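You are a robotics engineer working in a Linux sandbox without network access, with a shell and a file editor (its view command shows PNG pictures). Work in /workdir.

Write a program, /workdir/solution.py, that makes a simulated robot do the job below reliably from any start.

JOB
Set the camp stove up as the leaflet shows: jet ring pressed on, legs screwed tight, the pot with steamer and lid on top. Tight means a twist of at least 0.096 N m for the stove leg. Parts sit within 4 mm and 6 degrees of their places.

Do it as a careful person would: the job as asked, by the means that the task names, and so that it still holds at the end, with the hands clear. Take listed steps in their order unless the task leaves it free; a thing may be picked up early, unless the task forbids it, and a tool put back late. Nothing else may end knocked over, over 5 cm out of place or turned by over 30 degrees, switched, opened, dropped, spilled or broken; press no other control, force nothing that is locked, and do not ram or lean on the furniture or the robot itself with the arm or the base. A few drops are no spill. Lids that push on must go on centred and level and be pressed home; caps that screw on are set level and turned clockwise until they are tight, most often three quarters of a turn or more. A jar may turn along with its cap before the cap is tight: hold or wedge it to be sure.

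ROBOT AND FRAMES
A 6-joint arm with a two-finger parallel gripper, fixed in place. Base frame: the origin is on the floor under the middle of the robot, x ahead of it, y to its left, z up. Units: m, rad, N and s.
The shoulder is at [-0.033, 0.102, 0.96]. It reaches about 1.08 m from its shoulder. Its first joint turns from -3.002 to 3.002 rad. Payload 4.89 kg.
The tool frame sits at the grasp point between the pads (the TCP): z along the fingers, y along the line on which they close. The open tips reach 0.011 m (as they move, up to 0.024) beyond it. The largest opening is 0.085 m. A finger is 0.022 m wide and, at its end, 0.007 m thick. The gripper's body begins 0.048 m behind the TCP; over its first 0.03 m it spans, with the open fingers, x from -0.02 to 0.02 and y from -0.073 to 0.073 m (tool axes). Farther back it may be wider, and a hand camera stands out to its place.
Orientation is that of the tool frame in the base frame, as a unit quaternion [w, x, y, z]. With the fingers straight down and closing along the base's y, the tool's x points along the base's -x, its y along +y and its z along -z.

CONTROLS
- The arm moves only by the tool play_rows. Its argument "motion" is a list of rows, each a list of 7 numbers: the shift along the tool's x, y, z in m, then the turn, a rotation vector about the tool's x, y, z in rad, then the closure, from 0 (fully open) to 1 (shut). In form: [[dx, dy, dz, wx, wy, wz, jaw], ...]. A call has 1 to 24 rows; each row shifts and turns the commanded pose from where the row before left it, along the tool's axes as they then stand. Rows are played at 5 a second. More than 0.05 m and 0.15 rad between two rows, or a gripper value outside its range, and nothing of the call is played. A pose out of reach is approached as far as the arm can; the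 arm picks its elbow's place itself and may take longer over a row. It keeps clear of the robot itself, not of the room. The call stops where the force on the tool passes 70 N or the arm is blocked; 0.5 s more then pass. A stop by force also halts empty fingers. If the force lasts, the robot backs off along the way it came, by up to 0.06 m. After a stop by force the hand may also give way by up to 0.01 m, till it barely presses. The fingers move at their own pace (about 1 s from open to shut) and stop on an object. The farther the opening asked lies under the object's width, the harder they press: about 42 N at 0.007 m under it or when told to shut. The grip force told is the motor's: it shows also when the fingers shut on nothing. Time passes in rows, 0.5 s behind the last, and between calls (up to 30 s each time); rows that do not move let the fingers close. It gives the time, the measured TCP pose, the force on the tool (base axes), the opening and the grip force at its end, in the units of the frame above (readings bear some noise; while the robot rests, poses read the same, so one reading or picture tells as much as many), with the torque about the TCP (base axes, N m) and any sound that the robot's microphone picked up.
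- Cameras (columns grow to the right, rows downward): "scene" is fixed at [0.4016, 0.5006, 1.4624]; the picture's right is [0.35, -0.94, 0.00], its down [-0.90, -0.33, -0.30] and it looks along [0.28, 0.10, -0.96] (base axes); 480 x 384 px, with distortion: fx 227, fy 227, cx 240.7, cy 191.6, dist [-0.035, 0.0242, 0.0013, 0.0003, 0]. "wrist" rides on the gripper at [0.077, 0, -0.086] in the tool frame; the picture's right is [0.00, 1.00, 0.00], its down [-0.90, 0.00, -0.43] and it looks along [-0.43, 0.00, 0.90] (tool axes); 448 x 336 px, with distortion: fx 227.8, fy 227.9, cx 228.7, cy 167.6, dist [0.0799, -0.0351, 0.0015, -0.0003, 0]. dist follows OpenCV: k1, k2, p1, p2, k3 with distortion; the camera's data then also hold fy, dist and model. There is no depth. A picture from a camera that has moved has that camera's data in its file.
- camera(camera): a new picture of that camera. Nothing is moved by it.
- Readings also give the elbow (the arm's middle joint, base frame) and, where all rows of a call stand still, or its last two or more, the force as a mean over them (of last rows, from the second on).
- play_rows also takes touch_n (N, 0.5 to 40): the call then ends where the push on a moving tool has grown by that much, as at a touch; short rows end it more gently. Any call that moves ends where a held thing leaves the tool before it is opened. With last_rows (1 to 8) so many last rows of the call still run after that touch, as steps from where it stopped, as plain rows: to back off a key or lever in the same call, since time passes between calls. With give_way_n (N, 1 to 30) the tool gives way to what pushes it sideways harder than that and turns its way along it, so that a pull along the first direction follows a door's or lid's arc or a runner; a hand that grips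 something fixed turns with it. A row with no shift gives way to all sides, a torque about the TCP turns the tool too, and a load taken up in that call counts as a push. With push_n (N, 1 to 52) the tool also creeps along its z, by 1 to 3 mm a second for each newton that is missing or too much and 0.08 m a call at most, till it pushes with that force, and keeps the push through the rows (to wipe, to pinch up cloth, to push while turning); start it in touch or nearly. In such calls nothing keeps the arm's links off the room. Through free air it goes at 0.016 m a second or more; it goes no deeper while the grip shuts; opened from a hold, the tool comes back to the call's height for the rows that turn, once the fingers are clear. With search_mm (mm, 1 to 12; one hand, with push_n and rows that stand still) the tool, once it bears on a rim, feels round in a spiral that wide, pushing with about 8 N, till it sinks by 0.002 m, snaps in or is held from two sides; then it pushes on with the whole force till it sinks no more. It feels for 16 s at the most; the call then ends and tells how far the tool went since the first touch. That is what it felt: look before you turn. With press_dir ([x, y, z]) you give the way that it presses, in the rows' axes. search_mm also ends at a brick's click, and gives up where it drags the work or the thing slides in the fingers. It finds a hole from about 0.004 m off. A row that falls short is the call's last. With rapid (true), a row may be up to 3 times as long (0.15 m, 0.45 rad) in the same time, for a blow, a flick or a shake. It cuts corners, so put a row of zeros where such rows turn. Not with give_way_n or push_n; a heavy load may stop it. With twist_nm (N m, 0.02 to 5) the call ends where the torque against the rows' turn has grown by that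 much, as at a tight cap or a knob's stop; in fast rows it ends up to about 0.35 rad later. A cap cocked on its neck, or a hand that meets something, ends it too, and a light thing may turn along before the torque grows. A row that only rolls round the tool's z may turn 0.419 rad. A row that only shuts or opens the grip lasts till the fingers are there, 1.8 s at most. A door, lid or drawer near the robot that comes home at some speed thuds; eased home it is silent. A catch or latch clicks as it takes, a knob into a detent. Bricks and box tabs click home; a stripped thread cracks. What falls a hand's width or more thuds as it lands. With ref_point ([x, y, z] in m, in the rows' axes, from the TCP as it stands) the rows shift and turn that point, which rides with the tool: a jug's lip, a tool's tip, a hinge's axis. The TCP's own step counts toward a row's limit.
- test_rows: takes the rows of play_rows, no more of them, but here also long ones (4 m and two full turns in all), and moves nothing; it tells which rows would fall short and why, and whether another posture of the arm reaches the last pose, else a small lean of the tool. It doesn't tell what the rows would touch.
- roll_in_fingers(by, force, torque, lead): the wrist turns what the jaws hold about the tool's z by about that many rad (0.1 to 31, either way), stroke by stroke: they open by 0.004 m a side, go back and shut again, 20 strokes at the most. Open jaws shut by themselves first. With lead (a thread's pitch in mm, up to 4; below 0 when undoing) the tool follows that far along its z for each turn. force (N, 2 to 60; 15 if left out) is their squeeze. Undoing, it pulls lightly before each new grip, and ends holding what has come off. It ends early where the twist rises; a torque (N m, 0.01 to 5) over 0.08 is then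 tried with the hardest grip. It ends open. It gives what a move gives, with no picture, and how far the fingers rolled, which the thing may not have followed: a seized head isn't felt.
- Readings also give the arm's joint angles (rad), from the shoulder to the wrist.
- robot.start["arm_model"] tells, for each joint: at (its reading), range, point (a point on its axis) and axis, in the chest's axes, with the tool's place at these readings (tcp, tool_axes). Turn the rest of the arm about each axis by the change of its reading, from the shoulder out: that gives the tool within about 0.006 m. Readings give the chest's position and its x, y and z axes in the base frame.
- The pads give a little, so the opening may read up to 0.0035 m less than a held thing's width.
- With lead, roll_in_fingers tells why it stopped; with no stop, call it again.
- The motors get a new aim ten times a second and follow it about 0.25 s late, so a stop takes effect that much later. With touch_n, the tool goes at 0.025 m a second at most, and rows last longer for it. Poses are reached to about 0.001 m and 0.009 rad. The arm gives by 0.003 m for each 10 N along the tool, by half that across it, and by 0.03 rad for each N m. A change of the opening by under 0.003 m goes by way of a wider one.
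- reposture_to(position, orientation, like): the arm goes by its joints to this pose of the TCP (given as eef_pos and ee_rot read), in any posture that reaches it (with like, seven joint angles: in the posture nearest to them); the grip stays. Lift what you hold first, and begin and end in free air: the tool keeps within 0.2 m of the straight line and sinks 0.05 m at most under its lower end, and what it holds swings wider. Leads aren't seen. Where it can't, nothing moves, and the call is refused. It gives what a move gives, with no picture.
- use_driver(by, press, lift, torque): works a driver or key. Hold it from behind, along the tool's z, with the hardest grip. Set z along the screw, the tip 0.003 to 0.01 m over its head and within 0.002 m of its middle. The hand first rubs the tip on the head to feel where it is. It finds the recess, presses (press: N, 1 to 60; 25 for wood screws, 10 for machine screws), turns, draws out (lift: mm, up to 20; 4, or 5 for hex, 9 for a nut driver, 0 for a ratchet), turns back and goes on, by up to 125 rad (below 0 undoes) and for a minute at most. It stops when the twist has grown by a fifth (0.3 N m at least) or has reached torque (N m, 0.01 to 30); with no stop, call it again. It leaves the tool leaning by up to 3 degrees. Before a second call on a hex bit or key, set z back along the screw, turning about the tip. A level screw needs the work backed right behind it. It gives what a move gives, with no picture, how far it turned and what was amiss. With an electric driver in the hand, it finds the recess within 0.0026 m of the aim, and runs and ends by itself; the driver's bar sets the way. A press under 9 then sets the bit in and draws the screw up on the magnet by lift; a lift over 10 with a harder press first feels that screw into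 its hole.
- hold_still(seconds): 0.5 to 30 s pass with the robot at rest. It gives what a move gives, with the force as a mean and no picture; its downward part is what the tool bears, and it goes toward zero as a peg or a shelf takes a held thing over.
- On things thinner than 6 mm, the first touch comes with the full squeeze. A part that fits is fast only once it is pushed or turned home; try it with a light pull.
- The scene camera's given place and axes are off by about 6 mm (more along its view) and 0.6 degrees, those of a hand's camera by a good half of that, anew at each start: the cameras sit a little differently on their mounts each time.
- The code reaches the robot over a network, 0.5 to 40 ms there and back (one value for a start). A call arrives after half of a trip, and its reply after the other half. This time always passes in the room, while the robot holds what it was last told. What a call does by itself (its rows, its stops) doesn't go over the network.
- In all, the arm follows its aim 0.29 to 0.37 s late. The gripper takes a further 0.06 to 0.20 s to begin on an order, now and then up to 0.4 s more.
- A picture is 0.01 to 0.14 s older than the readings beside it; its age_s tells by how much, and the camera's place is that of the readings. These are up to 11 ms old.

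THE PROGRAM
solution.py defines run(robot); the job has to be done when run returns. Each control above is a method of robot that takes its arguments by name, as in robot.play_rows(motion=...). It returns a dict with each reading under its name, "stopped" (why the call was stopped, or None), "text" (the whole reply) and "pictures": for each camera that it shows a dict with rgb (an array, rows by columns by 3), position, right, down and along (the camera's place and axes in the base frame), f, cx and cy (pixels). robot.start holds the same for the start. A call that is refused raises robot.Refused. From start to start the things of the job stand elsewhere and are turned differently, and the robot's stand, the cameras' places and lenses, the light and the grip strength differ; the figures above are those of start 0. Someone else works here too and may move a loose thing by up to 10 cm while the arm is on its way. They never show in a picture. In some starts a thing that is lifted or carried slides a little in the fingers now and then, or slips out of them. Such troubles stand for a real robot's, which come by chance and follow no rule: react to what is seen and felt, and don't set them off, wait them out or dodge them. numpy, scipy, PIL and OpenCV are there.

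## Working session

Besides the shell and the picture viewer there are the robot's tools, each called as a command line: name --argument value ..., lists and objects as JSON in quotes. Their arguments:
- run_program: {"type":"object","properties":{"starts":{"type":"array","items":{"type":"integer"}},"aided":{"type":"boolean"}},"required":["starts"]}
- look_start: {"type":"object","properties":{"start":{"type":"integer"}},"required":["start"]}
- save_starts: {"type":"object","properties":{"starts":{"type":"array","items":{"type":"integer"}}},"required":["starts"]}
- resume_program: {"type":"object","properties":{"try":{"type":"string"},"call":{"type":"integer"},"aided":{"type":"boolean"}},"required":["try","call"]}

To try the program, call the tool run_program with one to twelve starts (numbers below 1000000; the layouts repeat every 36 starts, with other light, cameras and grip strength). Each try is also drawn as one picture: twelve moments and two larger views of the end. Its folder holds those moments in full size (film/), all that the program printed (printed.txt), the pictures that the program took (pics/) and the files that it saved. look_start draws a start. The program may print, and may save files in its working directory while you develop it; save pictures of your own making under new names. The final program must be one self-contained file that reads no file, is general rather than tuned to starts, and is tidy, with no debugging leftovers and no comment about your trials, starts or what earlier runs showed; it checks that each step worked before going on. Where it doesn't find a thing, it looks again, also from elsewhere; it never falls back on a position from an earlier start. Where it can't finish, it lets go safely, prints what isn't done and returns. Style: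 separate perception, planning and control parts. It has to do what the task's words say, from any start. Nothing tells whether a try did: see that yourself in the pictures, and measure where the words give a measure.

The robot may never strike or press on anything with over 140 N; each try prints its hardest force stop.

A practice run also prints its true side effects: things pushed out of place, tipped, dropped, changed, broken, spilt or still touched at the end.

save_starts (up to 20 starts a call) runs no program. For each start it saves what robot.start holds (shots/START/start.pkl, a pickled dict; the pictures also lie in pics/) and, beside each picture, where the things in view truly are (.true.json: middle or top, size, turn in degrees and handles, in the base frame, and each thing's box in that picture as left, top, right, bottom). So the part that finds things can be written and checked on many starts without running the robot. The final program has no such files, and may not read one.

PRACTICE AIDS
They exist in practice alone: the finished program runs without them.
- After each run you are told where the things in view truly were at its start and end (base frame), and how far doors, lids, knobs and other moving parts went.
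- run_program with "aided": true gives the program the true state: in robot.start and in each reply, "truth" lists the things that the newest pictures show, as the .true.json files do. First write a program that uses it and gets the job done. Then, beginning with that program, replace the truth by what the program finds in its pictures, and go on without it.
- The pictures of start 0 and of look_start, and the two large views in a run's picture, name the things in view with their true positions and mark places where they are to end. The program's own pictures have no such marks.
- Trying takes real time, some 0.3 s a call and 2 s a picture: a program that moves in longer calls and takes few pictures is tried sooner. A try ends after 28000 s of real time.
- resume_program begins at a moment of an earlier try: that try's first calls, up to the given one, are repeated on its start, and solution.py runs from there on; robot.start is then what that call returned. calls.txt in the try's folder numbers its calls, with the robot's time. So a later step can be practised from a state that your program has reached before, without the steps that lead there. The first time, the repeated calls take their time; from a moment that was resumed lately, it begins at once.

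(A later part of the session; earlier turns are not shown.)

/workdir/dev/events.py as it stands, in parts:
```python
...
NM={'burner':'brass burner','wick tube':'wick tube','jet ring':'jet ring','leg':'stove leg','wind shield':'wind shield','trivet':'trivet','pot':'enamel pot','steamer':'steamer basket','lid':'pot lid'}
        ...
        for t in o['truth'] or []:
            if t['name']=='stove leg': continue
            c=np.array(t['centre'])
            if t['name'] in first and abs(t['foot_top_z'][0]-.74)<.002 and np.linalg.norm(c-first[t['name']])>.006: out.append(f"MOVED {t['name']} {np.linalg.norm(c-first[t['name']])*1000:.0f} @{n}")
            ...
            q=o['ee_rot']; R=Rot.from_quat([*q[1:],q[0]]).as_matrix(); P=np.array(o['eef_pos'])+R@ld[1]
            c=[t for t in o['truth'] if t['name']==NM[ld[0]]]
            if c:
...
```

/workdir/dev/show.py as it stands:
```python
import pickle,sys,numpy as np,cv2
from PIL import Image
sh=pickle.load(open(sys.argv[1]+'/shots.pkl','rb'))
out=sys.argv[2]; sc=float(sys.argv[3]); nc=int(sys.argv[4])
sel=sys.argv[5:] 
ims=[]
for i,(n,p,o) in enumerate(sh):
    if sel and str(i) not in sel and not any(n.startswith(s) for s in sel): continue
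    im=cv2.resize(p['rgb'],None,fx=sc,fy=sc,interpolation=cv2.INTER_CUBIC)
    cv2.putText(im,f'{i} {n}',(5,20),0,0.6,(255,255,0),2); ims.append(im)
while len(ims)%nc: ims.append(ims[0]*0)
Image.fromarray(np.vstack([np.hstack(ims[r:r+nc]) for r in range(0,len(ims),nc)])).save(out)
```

```bash
cd /workdir; python3 - <<'P'
import re
s=open('dev/events.py').read()
s=s.replace("            if t['name']=='stove leg': continue\n","            if t['name']=='stove leg' or 'foot_top_z' not in t or 'centre' not in t: continue\n")
s=s.replace("c=[t for t in o['truth'] if t['name']==NM[ld[0]]]","c=[t for t in o['truth'] if t['name']==NM[ld[0]] and 'foot_top_z' in t]")
open('dev/events.py','w').write(s)
P
python3 dev/events.py 'runs/016*'; ls runs; python3 - <<'P'
import pickle
sh=pickle.load(open('/workdir/runs/016_start85/shots.pkl','rb'))
for i,(n,p,o) in enumerate(sh): print(i,n,end=' | ')
print(sh[0][1].keys(), sh[0][2].keys())
for t in sh[0][2]['truth']: print(t)
P
```

```text
_start100 search: ['wick', 'leg'] | MOVED brass burner 42 @burner:pick/approach; MOVED brass burner 13 @burner:pick/approach/find_again/look_at
_start103 search: ['burner', 'jet', 'leg', 'leg', 'trivet'] | MOVED brass burner 25 @burner:pick/approach; MOVED brass burner 48 @burner:pick/approach/find_again/look_at; held leg [0.4 0.5 2.7] tilt 0
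_start106 search: ['jet'] | 
6_start72 search: ['leg', 'leg', 'trivet'] | MOVED steamer basket 43 @steamer:pick/approach; MOVED steamer basket 34 @steamer:pick/approach/find_again/look_at
6_start75 search: ['leg'] | MOVED jet ring 31 @jet ring:pick/approach; MOVED jet ring 47 @jet ring:pick/approach/find_again/look_at; held leg [ 2.9  0.8 29.6] tilt 0
6_start84 search: ['wick', 'leg', 'leg', 'wind'] | 
6_start85 search: ['wick', 'trivet'] | MOVED stove foot 13 @leg:bring_foot_within_reach/look_at; MOVED wind shield 35 @wind shield:pick/approach; MOVED wind shield 31 @wind shield:pick/approach/find_again/look_at; held pot [0.9 0.2 5.6] tilt 0; MOVED steamer basket 43 @steamer:; held steamer [ 39.7 -71.9 197.2] tilt 0; held steamer [ 52.4 -69.6 242.4] tilt 0
6_start86 search: ['leg', 'trivet'] | 
6_start87 search: ['burner', 'jet', 'leg', 'trivet'] | MOVED stove foot 44 @leg:bring_foot_within_reach/look_at; held wind shield [-3.   1.2  0.6] tilt 0; MOVED steamer basket 63 @steamer:pick/approach
6_start93 search: ['burner', 'jet', 'leg', 'leg', 'wind'] | 
6_start94 search: ['leg', 'trivet'] | MOVED stove foot 15 @leg:bring_foot_within_reach/look_at
6_start97 search: ['jet', 'leg', 'wind', 'trivet'] | held jet ring [-0.4  0.7  2.6] tilt 0; MOVED stove foot 13 @leg:bring_foot_within_reach/look_at; held trivet [ 0.2 -0.3  2.1] tilt 0
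002_start1
004_start9
005_start9
006_start9
007_start9
008_start9
009_start9
010_start9
011_start9
012_start9
013_start9
014_start36
014_start37
014_start38
014_start39
014_start40
014_start41
014_start42
014_start43
014_start44
014_start45
014_start46
014_start47
015_start0
015_start15
015_start22
015_start5
016_start100
016_start103
016_start106
016_start72
016_start75
016_start84
016_start85
016_start86
016_start87
016_start93
016_start94
016_start97
0 burner:survey | 1 burner:survey | 2 burner:survey | 3 burner:survey | 4 burner:survey | 5 burner:survey | 6 burner:calibrate/look_at | 7 burner:calibrate/look_at | 8 burner:calibrate/look_at | 9 burner:calibrate/look_at | 10 burner:pick/approach | 11 burner:insert/line_up | 12 burner:insert/line_up | 13 burner: | 14 wick tube:pick/approach | 15 wick tube:insert/line_up | 16 wick tube:insert/line_up | 17 wick tube: | 18 jet ring:pick/approach | 19 jet ring:insert/line_up | 20 jet ring:insert/line_up | 21 jet ring: | 22 leg:bring_foot_within_reach/look_at | 23 leg:pick/approach | 24 leg:insert/line_up | 25 leg:insert/line_up | 26 leg: | 27 leg:pick/approach | 28 leg:insert/line_up | 29 leg:insert/line_up | 30 leg: | 31 leg:pick/approach | 32 leg:insert/line_up | 33 leg:insert/line_up | 34 leg: | 35 wind shield:pick/approach | 36 wind shield:pick/approach/find_again/look_at | 37 wind shield:pick/approach | 38 wind shield:insert/line_up | 39 wind shield:insert/line_up | 40 wind shield: | 41 trivet:pick/approach | 42 trivet:insert/line_up | 43 trivet:insert/line_up | 44 trivet: | 45 pot:pick/approach | 46 pot:insert/line_up | 47 pot:insert/line_up | 48 pot: | 49 steamer:pick/approach | 50 steamer: | 51 steamer: | dict_keys(['position', 'right', 'down', 'along', 'f', 'cx', 'cy', 'fy', 'dist', 'model', 'age_s', 'rgb']) dict_keys(['stopped',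 'text', 'clock', 'eef_pos', 'ee_rot', 'wrist_force', 'wrist_torque', 'width', 'gripper_force', 'joint angles', 'elbow', "joints allow a turn about the tool's z of", 'chest position', 'chest axes', 'truth', 'state', 'call'])
{'name': 'stove foot', 'centre': [0.692, 0.605, 0.751], 'size': [0.136, 0.136, 0.023], 'yaw': 117.0, 'tilt': 0, 'foot_top_z': [0.74, 0.763]}
{'name': 'brass burner', 'centre': [0.458, 0.543, 0.758], 'size': [0.056, 0.056, 0.036], 'yaw': -145.0, 'tilt': 0, 'foot_top_z': [0.74, 0.776]}
{'name': 'wick tube', 'centre': [0.587, 0.402, 0.76], 'size': [0.033, 0.031, 0.04], 'yaw': -73.0, 'tilt': 0, 'foot_top_z': [0.74, 0.78]}
{'name': 'wind shield', 'centre': [0.71, 0.341, 0.769], 'size': [0.12, 0.12, 0.058], 'yaw': -71.0, 'tilt': 0, 'foot_top_z': [0.74, 0.798]}
{'name': 'trivet', 'centre': [0.412, 0.776, 0.745], 'size': [0.095, 0.085, 0.01], 'yaw': 58.0, 'tilt': 0, 'foot_top_z': [0.74, 0.75]}
{'name': 'enamel pot', 'centre': [0.789, 0.482, 0.773], 'size': [0.079, 0.079, 0.066], 'yaw': -43.0, 'tilt': 0, 'foot_top_z': [0.74, 0.806]}
{'name': 'steamer basket', 'centre': [0.922, 0.455, 0.76], 'size': [0.079, 0.079, 0.04], 'yaw': -22.0, 'tilt': 0, 'foot_top_z': [0.74, 0.78]}
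{'name': 'pot lid', 'centre': [0.552, 0.49, 0.753], 'size': [0.081, 0.081, 0.027], 'yaw': -143.0, 'tilt': 0, 'foot_top_z': [0.74, 0.767]}
{'name': 'jet ring', 'centre': [0.383, 0.639, 0.75], 'size': [0.057, 0.057, 0.02], 'yaw': -143.0, 'tilt': 0, 'foot_top_z': [0.74, 0.76]}
{'name': 'stove leg', 'centre': [0.465, 0.693, 0.789], 'size': [0.016, 0.016, 0.088], 'yaw': -55.0, 'tilt': 0, 'foot_top_z': [0.745, 0.833]}
{'name': 'stove leg', 'centre': [0.493, 0.654, 0.789], 'size': [0.016, 0.016, 0.088], 'yaw': -55.0, 'tilt': 0, 'foot_top_z': [0.745, 0.833]}
{'name': 'stove leg', 'centre': [0.52, 0.615, 0.789], 'size': [0.016, 0.016, 0.088], 'yaw': -55.0, 'tilt': 0, 'foot_top_z': [0.745, 0.833]}
{'name': 'leg holder', 'centre': [0.493, 0.654, 0.748], 'size': [0.136, 0.048, 0.016], 'yaw': -55.0, 'tilt': 0, 'foot_top_z': [0.74, 0.756]}
```

```bash
cd /workdir; grep -n "leg" runs/016_start75/log.txt | grep -v twist | cut -c1-260 | sed -n 1,200p | grep -E "PIC|pick|line_up|insert" | cut -c1-250 | head -70
```

```text
83:83 104.0 leg pick/approach/travel 6  [583.6 725.6 894.6] q6 -0.417 F [-0.7, -0.1, 0.2] T -0.01 w 85.1  
84:84 PIC 24 leg pick/approach [('e foot', [0.565, 0.578, 0.751], 0.74, -43.0, 0), ('ve leg', [0.526, 0.802, 0.789], 0.745, -54.0, 0), ('ve leg', [0.554, 0.763, 0.789], 0.745, -54.0, 0), ('ve leg', [0.583, 0.724, 0.789], 0.745, -54.0, 0), ('holder', 
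85:85 105.7 leg pick/close_on 1  [583.6 725.2 894.1] q6 -0.415 F [0.4, 0.2, 1.5] T -0.01 w 35.9  
86:86 106.5 leg pick/close_on 1  [583.3 724.7 867.2] q6 -0.417 F [0.7, 0.9, 0.5] T 0.07 w 35.9  
87:87 107.4 leg pick/close_on 1  [583.3 725.  864.1] q6 -0.415 F [-0.3, -0.2, 0.0] T -0.01 w 35.9  
88:88 108.3 leg pick/close_on 1  [581.8 724.9 862.9] q6 -0.415 F [-0.5, 0.0, -0.3] T -0.02 w 35.9  
89:89 111.2 leg pick/close_on 11 {'touch_n': 5} [581.9 723.2 823.4] q6 -0.417 F [-0.6, -0.3, -0.3] T 0.01 w 35.9  
90:90 112.7 leg pick/close_on 1  [581.9 723.3 823.5] q6 -0.417 F [-0.5, -0.3, -0.2] T 0.0 w 15.5  
91:91 113.9 leg pick 3  [582.3 724.  858.4] q6 -0.415 F [-0.4, -0.2, -0.5] T -0.01 w 15.5  
92:92 115.9 leg insert/line_up/travel 6  [595.2 609.4 887.6] q6 -0.168 F [-0.5, -0.4, -1.5] T 0.03 w 15.5  
93:93 PIC 25 leg insert/line_up [('e foot', [0.565, 0.578, 0.751], 0.74, -43.0, 0), ('ve leg', [0.526, 0.802, 0.789], 0.745, -54.0, 0), ('ve leg', [0.554, 0.763, 0.789], 0.745, -54.0, 0), ('ve leg', [0.596, 0.61, 0.852], 0.808, -74.0, 0), ('holder', 
94:94 116.8 leg insert/line_up 1  [595.1 609.3 849.5] q6 -0.168 F [0.0, 0.6, -1.0] T -0.01 w 15.5  
95:95 117.7 leg insert/line_up 1  [595.2 609.3 846.9] q6 -0.168 F [-1.0, 1.1, -1.4] T 0.05 w 15.5  
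96:96 118.6 leg insert/line_up 1  [595.8 611.5 847.9] q6 -0.166 F [-0.2, 0.4, -1.4] T 0.02 w 15.5  
97:97 119.5 leg insert/line_up 1  [595.4 611.  847.5] q6 -0.166 F [-0.2, 0.2, -1.2] T -0.01 w 15.5  
98:98 PIC 26 leg insert/line_up [('e foot', [0.565, 0.578, 0.751], 0.74, -43.0, 0), ('ve leg', [0.526, 0.802, 0.789], 0.745, -54.0, 0), ('ve leg', [0.554, 0.763, 0.789], 0.745, -54.0, 0), ('ve leg', [0.596, 0.611, 0.812], 0.768, -74.0, 1), ('holder',
99:99 121.2 leg insert 5 {'touch_n': 3} [595.4 610.1 835.6] q6 -0.168 F [0.0, 0.6, 0.6] T 0.01 w 15.5 stopped in row 5: the force on the tool changed by as much a 
115:115 PIC 27 leg  [('e foot', [0.565, 0.578, 0.751], 0.74, -43.0, 0), ('ve leg', [0.526, 0.802, 0.789], 0.745, -54.0, 0), ('ve leg', [0.554, 0.763, 0.789], 0.745, -54.0, 0), ('ve leg', [0.596, 0.611, 0.796], 0.752, -75.0, 0), ('holder', [0.554, 0.7
116:116 246.7 leg pick/approach/travel 8  [553.9 761.  892.4] q6 -0.414 F [0.1, -0.6, 0.3] T 0.0 w 84.9  
117:117 PIC 28 leg pick/approach [('e foot', [0.565, 0.578, 0.751], 0.74, -43.0, 0), ('ve leg', [0.526, 0.802, 0.789], 0.745, -54.0, 0), ('ve leg', [0.554, 0.763, 0.789], 0.745, -54.0, 0), ('ve leg', [0.596, 0.611, 0.796], 0.752, -75.0, 0), ('holder'
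118:118 248.4 leg pick/close_on 1  [553.9 761.  892.4] q6 -0.414 F [0.4, 0.2, -1.0] T -0.04 w 36.1  
119:119 249.2 leg pick/close_on 1  [554.2 760.8 865.5] q6 -0.414 F [0.3, -0.1, -0.3] T 0.03 w 36.1  
120:120 250.1 leg pick/close_on 1  [554.  760.8 862.7] q6 -0.414 F [0.0, -0.8, -0.5] T -0.04 w 36.1  
121:121 253.0 leg pick/close_on 11 {'touch_n': 5} [554.2 761.  822.9] q6 -0.414 F [0.1, 0.4, 0.1] T 0.01 w 36.1  
122:122 254.5 leg pick/close_on 1  [554.2 761.  822.9] q6 -0.414 F [0.5, 0.5, 0.2] T -0.02 w 15.7  
123:123 255.8 leg pick 3  [554.1 760.8 857.8] q6 -0.414 F [-0.7, 0.3, -0.9] T 0.01 w 7.8  
124:124 258.4 leg insert/line_up/travel 10  [517.5 588.1 886.6] q6 0.628 F [0.0, -0.8, -1.6] T 0.04 w 7.8  
125:125 PIC 29 leg insert/line_up [('e foot', [0.565, 0.578, 0.751], 0.74, -43.0, 0), ('ve leg', [0.526, 0.802, 0.789], 0.745, -54.0, 0), ('ve leg', [0.519, 0.589, 0.823], 0.779, -117.0, 0), ('ve leg', [0.596, 0.611, 0.796], 0.752, -75.0, 0), ('holde
126:126 260.8 leg insert/line_up/travel 8  [519.2 586.7 917.2] q6 -0.176 F [0.5, -0.3, -1.3] T 0.01 w 7.8  
127:127 PIC 30 leg insert/line_up [('e foot', [0.565, 0.578, 0.751], 0.74, -43.0, 0), ('ve leg', [0.526, 0.802, 0.789], 0.745, -54.0, 0), ('ve leg', [0.52, 0.589, 0.853], 0.809, -72.0, 0), ('ve leg', [0.596, 0.611, 0.796], 0.752, -75.0, 0), ('holder'
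128:128 261.7 leg insert/line_up 1  [519.7 586.4 879.3] q6 -0.178 F [0.6, 0.6, -1.0] T -0.01 w 7.8  
129:129 262.6 leg insert/line_up 1  [519.1 587.2 876.8] q6 -0.176 F [0.2, -0.9, -1.0] T -0.01 w 7.8  
130:130 263.4 leg insert/line_up 1  [519.9 586.5 876.6] q6 -0.178 F [0.9, -0.5, -1.5] T -0.01 w 7.8  
131:131 PIC 31 leg insert/line_up [('e foot', [0.565, 0.578, 0.751], 0.74, -43.0, 0), ('ve leg', [0.526, 0.802, 0.789], 0.745, -54.0, 0), ('ve leg', [0.521, 0.588, 0.813], 0.769, -72.0, 0), ('ve leg', [0.596, 0.611, 0.796], 0.752, -75.0, 0), ('holder
132:132 265.1 leg insert 5 {'touch_n': 3} [519.4 587.1 863.7] q6 -0.176 F [1.3, -0.1, -2.1] T 0.04 w 7.8 stopped in row 5: the force on the tool changed by as much a 
148:148 PIC 32 leg  [('e foot', [0.565, 0.578, 0.751], 0.74, -43.0, 0), ('ve leg', [0.526, 0.802, 0.789], 0.745, -54.0, 0), ('ve leg', [0.521, 0.589, 0.796], 0.752, -72.0, 0), ('ve leg', [0.595, 0.611, 0.796], 0.752, -74.0, 0), ('holder', [0.554, 0.7
149:149 390.0 leg pick/approach/travel 8  [523.2 797.6 894.6] q6 -0.15 F [-0.1, 0.3, -0.1] T 0.0 w 85.3  
150:150 PIC 33 leg pick/approach [('e foot', [0.565, 0.578, 0.751], 0.74, -43.0, 0), ('ve leg', [0.526, 0.802, 0.789], 0.745, -54.0, 0), ('ve leg', [0.521, 0.589, 0.796], 0.752, -72.0, 0), ('ve leg', [0.595, 0.611, 0.796], 0.752, -74.0, 0), ('holder'
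151:151 391.5 leg pick/close_on 1  [523.2 797.6 894.8] q6 -0.15 F [-0.3, 0.4, -1.3] T 0.02 w 35.3  
152:152 392.4 leg pick/close_on 1  [523.2 797.6 867.4] q6 -0.15 F [-0.6, -0.4, -0.1] T 0.02 w 35.3  
153:153 393.3 leg pick/close_on 1  [523.4 797.5 864.4] q6 -0.15 F [-0.5, -0.4, -0.1] T -0.01 w 35.3  
154:154 396.1 leg pick/close_on 11 {'touch_n': 5} [523.4 799.  824.1] q6 -0.15 F [-0.1, 0.2, -0.6] T 0.04 w 35.3  
155:155 397.6 leg pick/close_on 1  [523.4 799.  824.3] q6 -0.15 F [0.4, 0.5, -0.5] T -0.01 w 15.9  
156:156 398.9 leg pick 3  [523.5 798.7 858.9] q6 -0.15 F [0.0, 0.0, -0.9] T 0.03 w 15.9  
157:157 401.7 leg insert/line_up/travel 10  [576.3 531.5 887.7] q6 -0.194 F [-0.2, 0.1, -1.2] T 0.02 w 15.9  
158:158 PIC 34 leg insert/line_up [('e foot', [0.565, 0.578, 0.751], 0.74, -43.0, 0), ('ve leg', [0.579, 0.534, 0.852], 0.808, -68.0, 0), ('ve leg', [0.521, 0.589, 0.796], 0.752, -72.0, 0), ('ve leg', [0.595, 0.611, 0.796], 0.752, -74.0, 0), ('holder
159:159 402.6 leg insert/line_up 1  [576.  530.9 851.7] q6 -0.195 F [0.1, -0.5, -1.1] T 0.0 w 15.9  
160:160 403.4 leg insert/line_up 1  [576.4 531.5 848.4] q6 -0.194 F [0.3, 0.1, -2.1] T 0.01 w 15.9  
161:161 404.3 leg insert/line_up 1  [576.4 531.5 848.5] q6 -0.194 F [0.2, -1.0, -1.4] T 0.02 w 15.9  
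162:162 405.2 leg insert/line_up 1  [576.4 531.5 848.2] q6 -0.194 F [0.2, 0.7, -1.0] T -0.02 w 15.9  
163:163 PIC 35 leg insert/line_up [('e foot', [0.565, 0.578, 0.751], 0.74, -43.0, 0), ('ve leg', [0.579, 0.534, 0.813], 0.769, -68.0, 0), ('ve leg', [0.521, 0.589, 0.796], 0.752, -72.0, 0), ('ve leg', [0.595, 0.611, 0.796], 0.752, -74.0, 0), ('holder
164:164 406.6 leg insert 5 {'touch_n': 3} [576.  531.9 840.9] q6 -0.194 F [-0.7, 0.0, -0.8] T -0.01 w 15.9 stopped in row 4: the force on the tool changed by as much a 
165:165 411.8 leg insert 3 {'push_n': 8, 'search_mm': 3} [574.4 531.4 835.2] q6 -0.19 F [-2.0, -1.8, 0.7] T -0.02 w 15.9 stopped in row 3: it sank and bears again, or is held from t {'the tool went since the first touch': [-0.001, -0.0006, -0.0001]}
181:181 PIC 36 leg  [('e foot', [0.564, 0.578, 0.751], 0.74, -44.0, 0), ('ve leg', [0.577, 0.534, 0.796], 0.752, -68.0, 0), ('ve leg', [0.521, 0.588, 0.796], 0.752, -72.0, 0), ('ve leg', [0.595, 0.61, 0.796], 0.752, -75.0, 0), ('holder', [0.554, 0.76
```

```bash
cd /workdir; grep -n "steamer" runs/016_start85/log.txt | cut -c1-260 | head -20; grep -E "approach" runs/016_start100/log.txt | head -8 | cut -c1-220
```

```text
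258:258 625.2 steamer pick/approach/travel 10  [917.9 453.9 829.8] q6 -0.145 F [1.3, 0.0, -0.9] T 0.0 w 85.5  
259:259 PIC 49 steamer pick/approach [('e foot', [0.682, 0.596, 0.751], 0.74, 117.0, 0), ('basket', [0.922, 0.455, 0.76], 0.74, -22.0, 0)]
260:260 626.0 steamer pick/close_on 1  [917.8 453.9 829.1] q6 -0.145 F [0.0, -0.3, 0.4] T 0.02 w 85.5  
261:261 626.9 steamer pick/close_on 1  [919.9 454.1 803.1] q6 -0.145 F [0.0, 1.2, 0.2] T 0.01 w 85.5  
262:262 627.7 steamer pick/close_on 1  [919.9 454.3 799.8] q6 -0.145 F [0.5, -0.3, -1.0] T 0.03 w 85.5  
263:263 628.6 steamer pick/close_on 1  [919.6 453.2 799.8] q6 -0.147 F [0.5, 0.7, -0.3] T 0.04 w 85.5  
264:264 630.2 steamer pick/close_on 5 {'touch_n': 5} [918.8 453.5 782.9] q6 -0.147 F [-0.2, -0.3, 0.1] T -0.02 w 85.5  
265:265 632.1 steamer pick/close_on 1  [918.4 453.6 783.3] q6 -0.145 F [-0.2, -0.4, 0.3] T 0.0 w 78.9  
266:266 633.2 steamer pick 2  [917.9 454.  806.8] q6 -0.145 F [0.1, -0.2, -0.3] T -0.02 w 78.9  
267:267 635.3 steamer insert/line_up/travel 11  [859.3 466.5 984.5] q6 -0.154 F [-2.1, 2.5, 1.1] T -0.06 w 0.0 stopped in row 8: the held thing left the tool; the commande {'heard': 'thud'}
294:268 PIC 50 steamer  [('e foot', [0.682, 0.596, 0.751], 0.74, 117.0, 0), ('basket', [0.909, 0.414, 0.76], 0.74, -25.0, 0)]
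295:269 636.1 steamer  1  [ 863.5  463.6 1029.9] q6 -0.154 F [0.5, 0.2, 0.2] T 0.03 w 0.0  
296:270 637.0 steamer  1  [ 859.   466.5 1030.7] q6 -0.157 F [0.8, 0.4, -0.3] T 0.01 w 0.0  
297:271 PIC 51 steamer  [('e foot', [0.682, 0.596, 0.751], 0.74, 117.0, 0), ('basket', [0.909, 0.414, 0.76], 0.74, -25.0, 0)]
21 26.9 burner pick/approach/travel 6  [535.8 557.7 828.7] q6 -0.185 F [-0.4, 0.3, -0.5] T -0.04 w 85.3  
22 PIC 10 burner pick/approach [('e foot', [0.679, 0.509, 0.751], 0.74, 52.0, 0), ('burner', [0.508, 0.591, 0.758], 0.74, -41.0, 0)]
23 29.0 burner pick/approach/find_again/look_at/travel 7  [520.9 541.1 998.8] q6 -0.188 F [0.0, -0.5, 0.1] T -0.01 w 85.3  
24 PIC 11 burner pick/approach/find_again/look_at [('e foot', [0.679, 0.509, 0.751], 0.74, 52.0, 0), ('burner', [0.499, 0.601, 0.758], 0.74, -40.0, 0)]
25 31.3 burner pick/approach/travel 7  [498.8 601.2 829.9] q6 -0.178 F [0.3, 0.4, 0.5] T -0.01 w 85.3  
26 PIC 12 burner pick/approach [('e foot', [0.679, 0.509, 0.751], 0.74, 52.0, 0), ('burner', [0.499, 0.601, 0.758], 0.74, -40.0, 0)]
44 51.5 wick tube pick/approach/travel 6  [588.  431.1 838.4] q6 -0.195 F [0.5, 0.0, -2.1] T 0.0 w 85.0  
45 PIC 16 wick tube pick/approach [('e foot', [0.679, 0.509, 0.751], 0.74, 52.0, 0), ('k tube', [0.589, 0.431, 0.76], 0.74, 71.0, 0)]
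```

```bash
cd /workdir; python3 dev/show.py runs/016_start85 v/a.png 1 4 0 1 2 3 4 5 6 7 8 9 10 11
```

```text
(no output)
```

View /workdir/v/a.png

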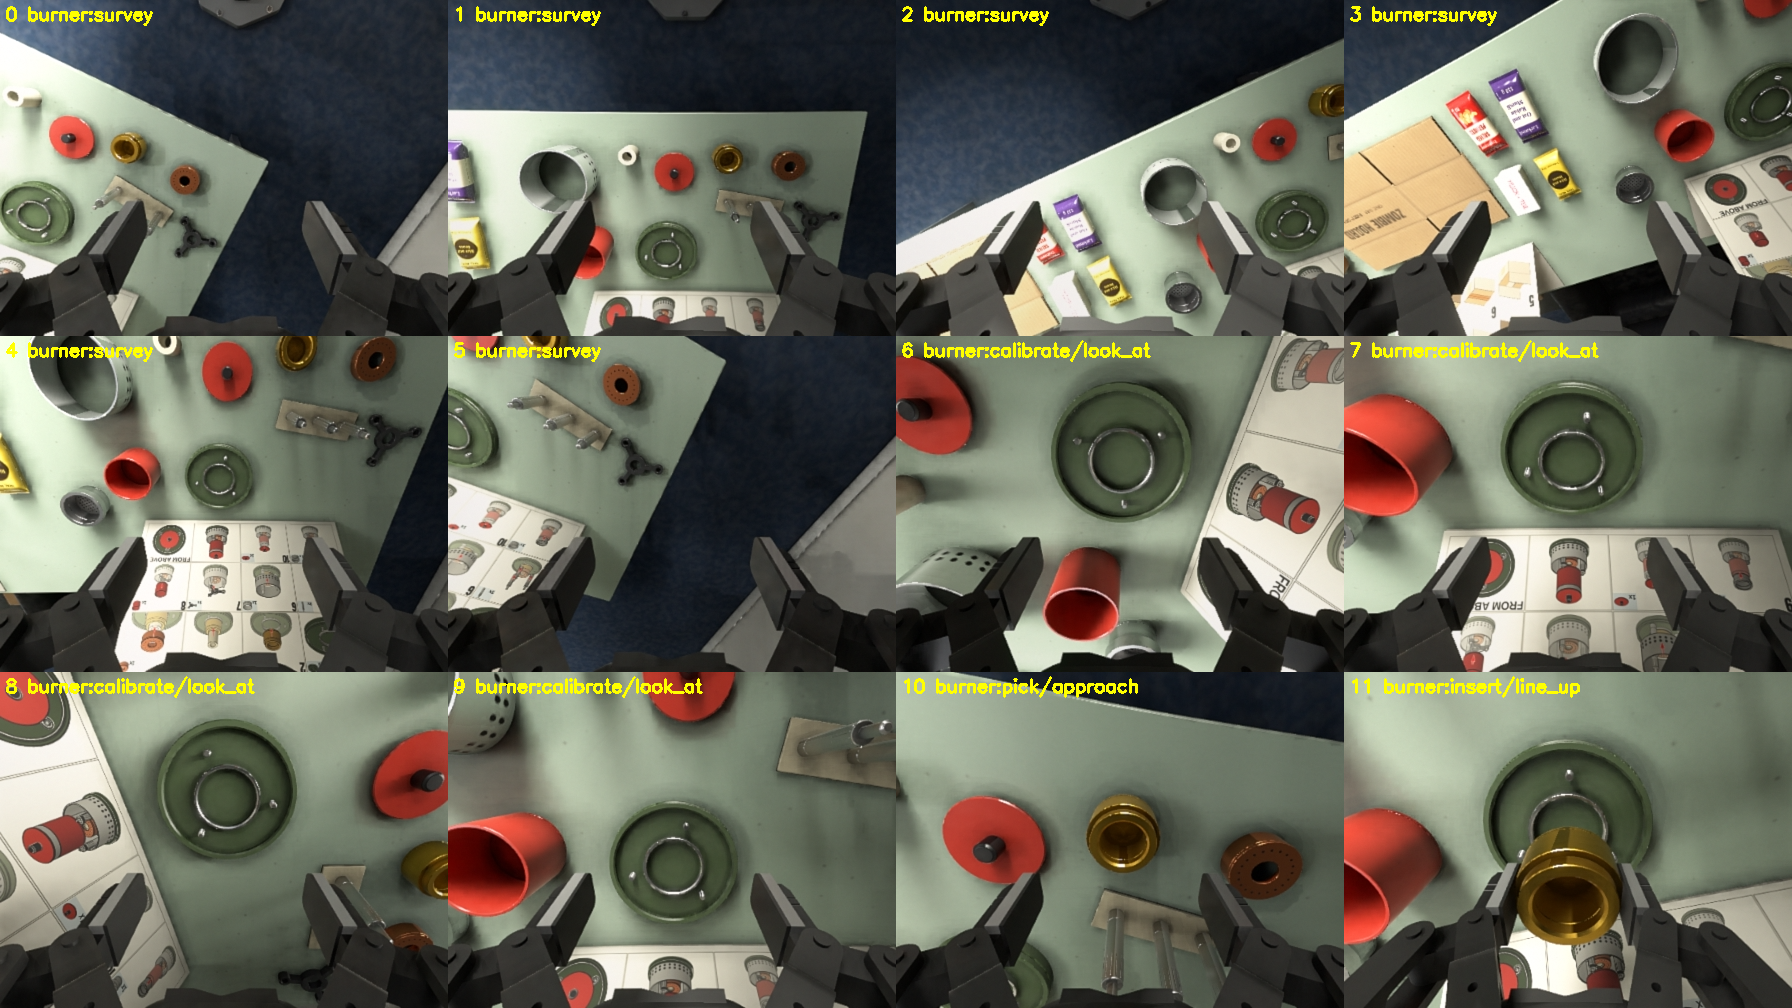

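```bash
cd /workdir; python3 dev/show.py runs/016_start86 v/a.png 1 4 12 13 14 15 16 17 18 19 20 21 22 23 24 25 30 31;  python3 dev/show.py runs/016_start86 v/b.png 1 4 33 34 35 36 37 38 39 40 41 42 43 44 45 46 47 48 49 50 51 52 53 54
```

```text
(no output)
```

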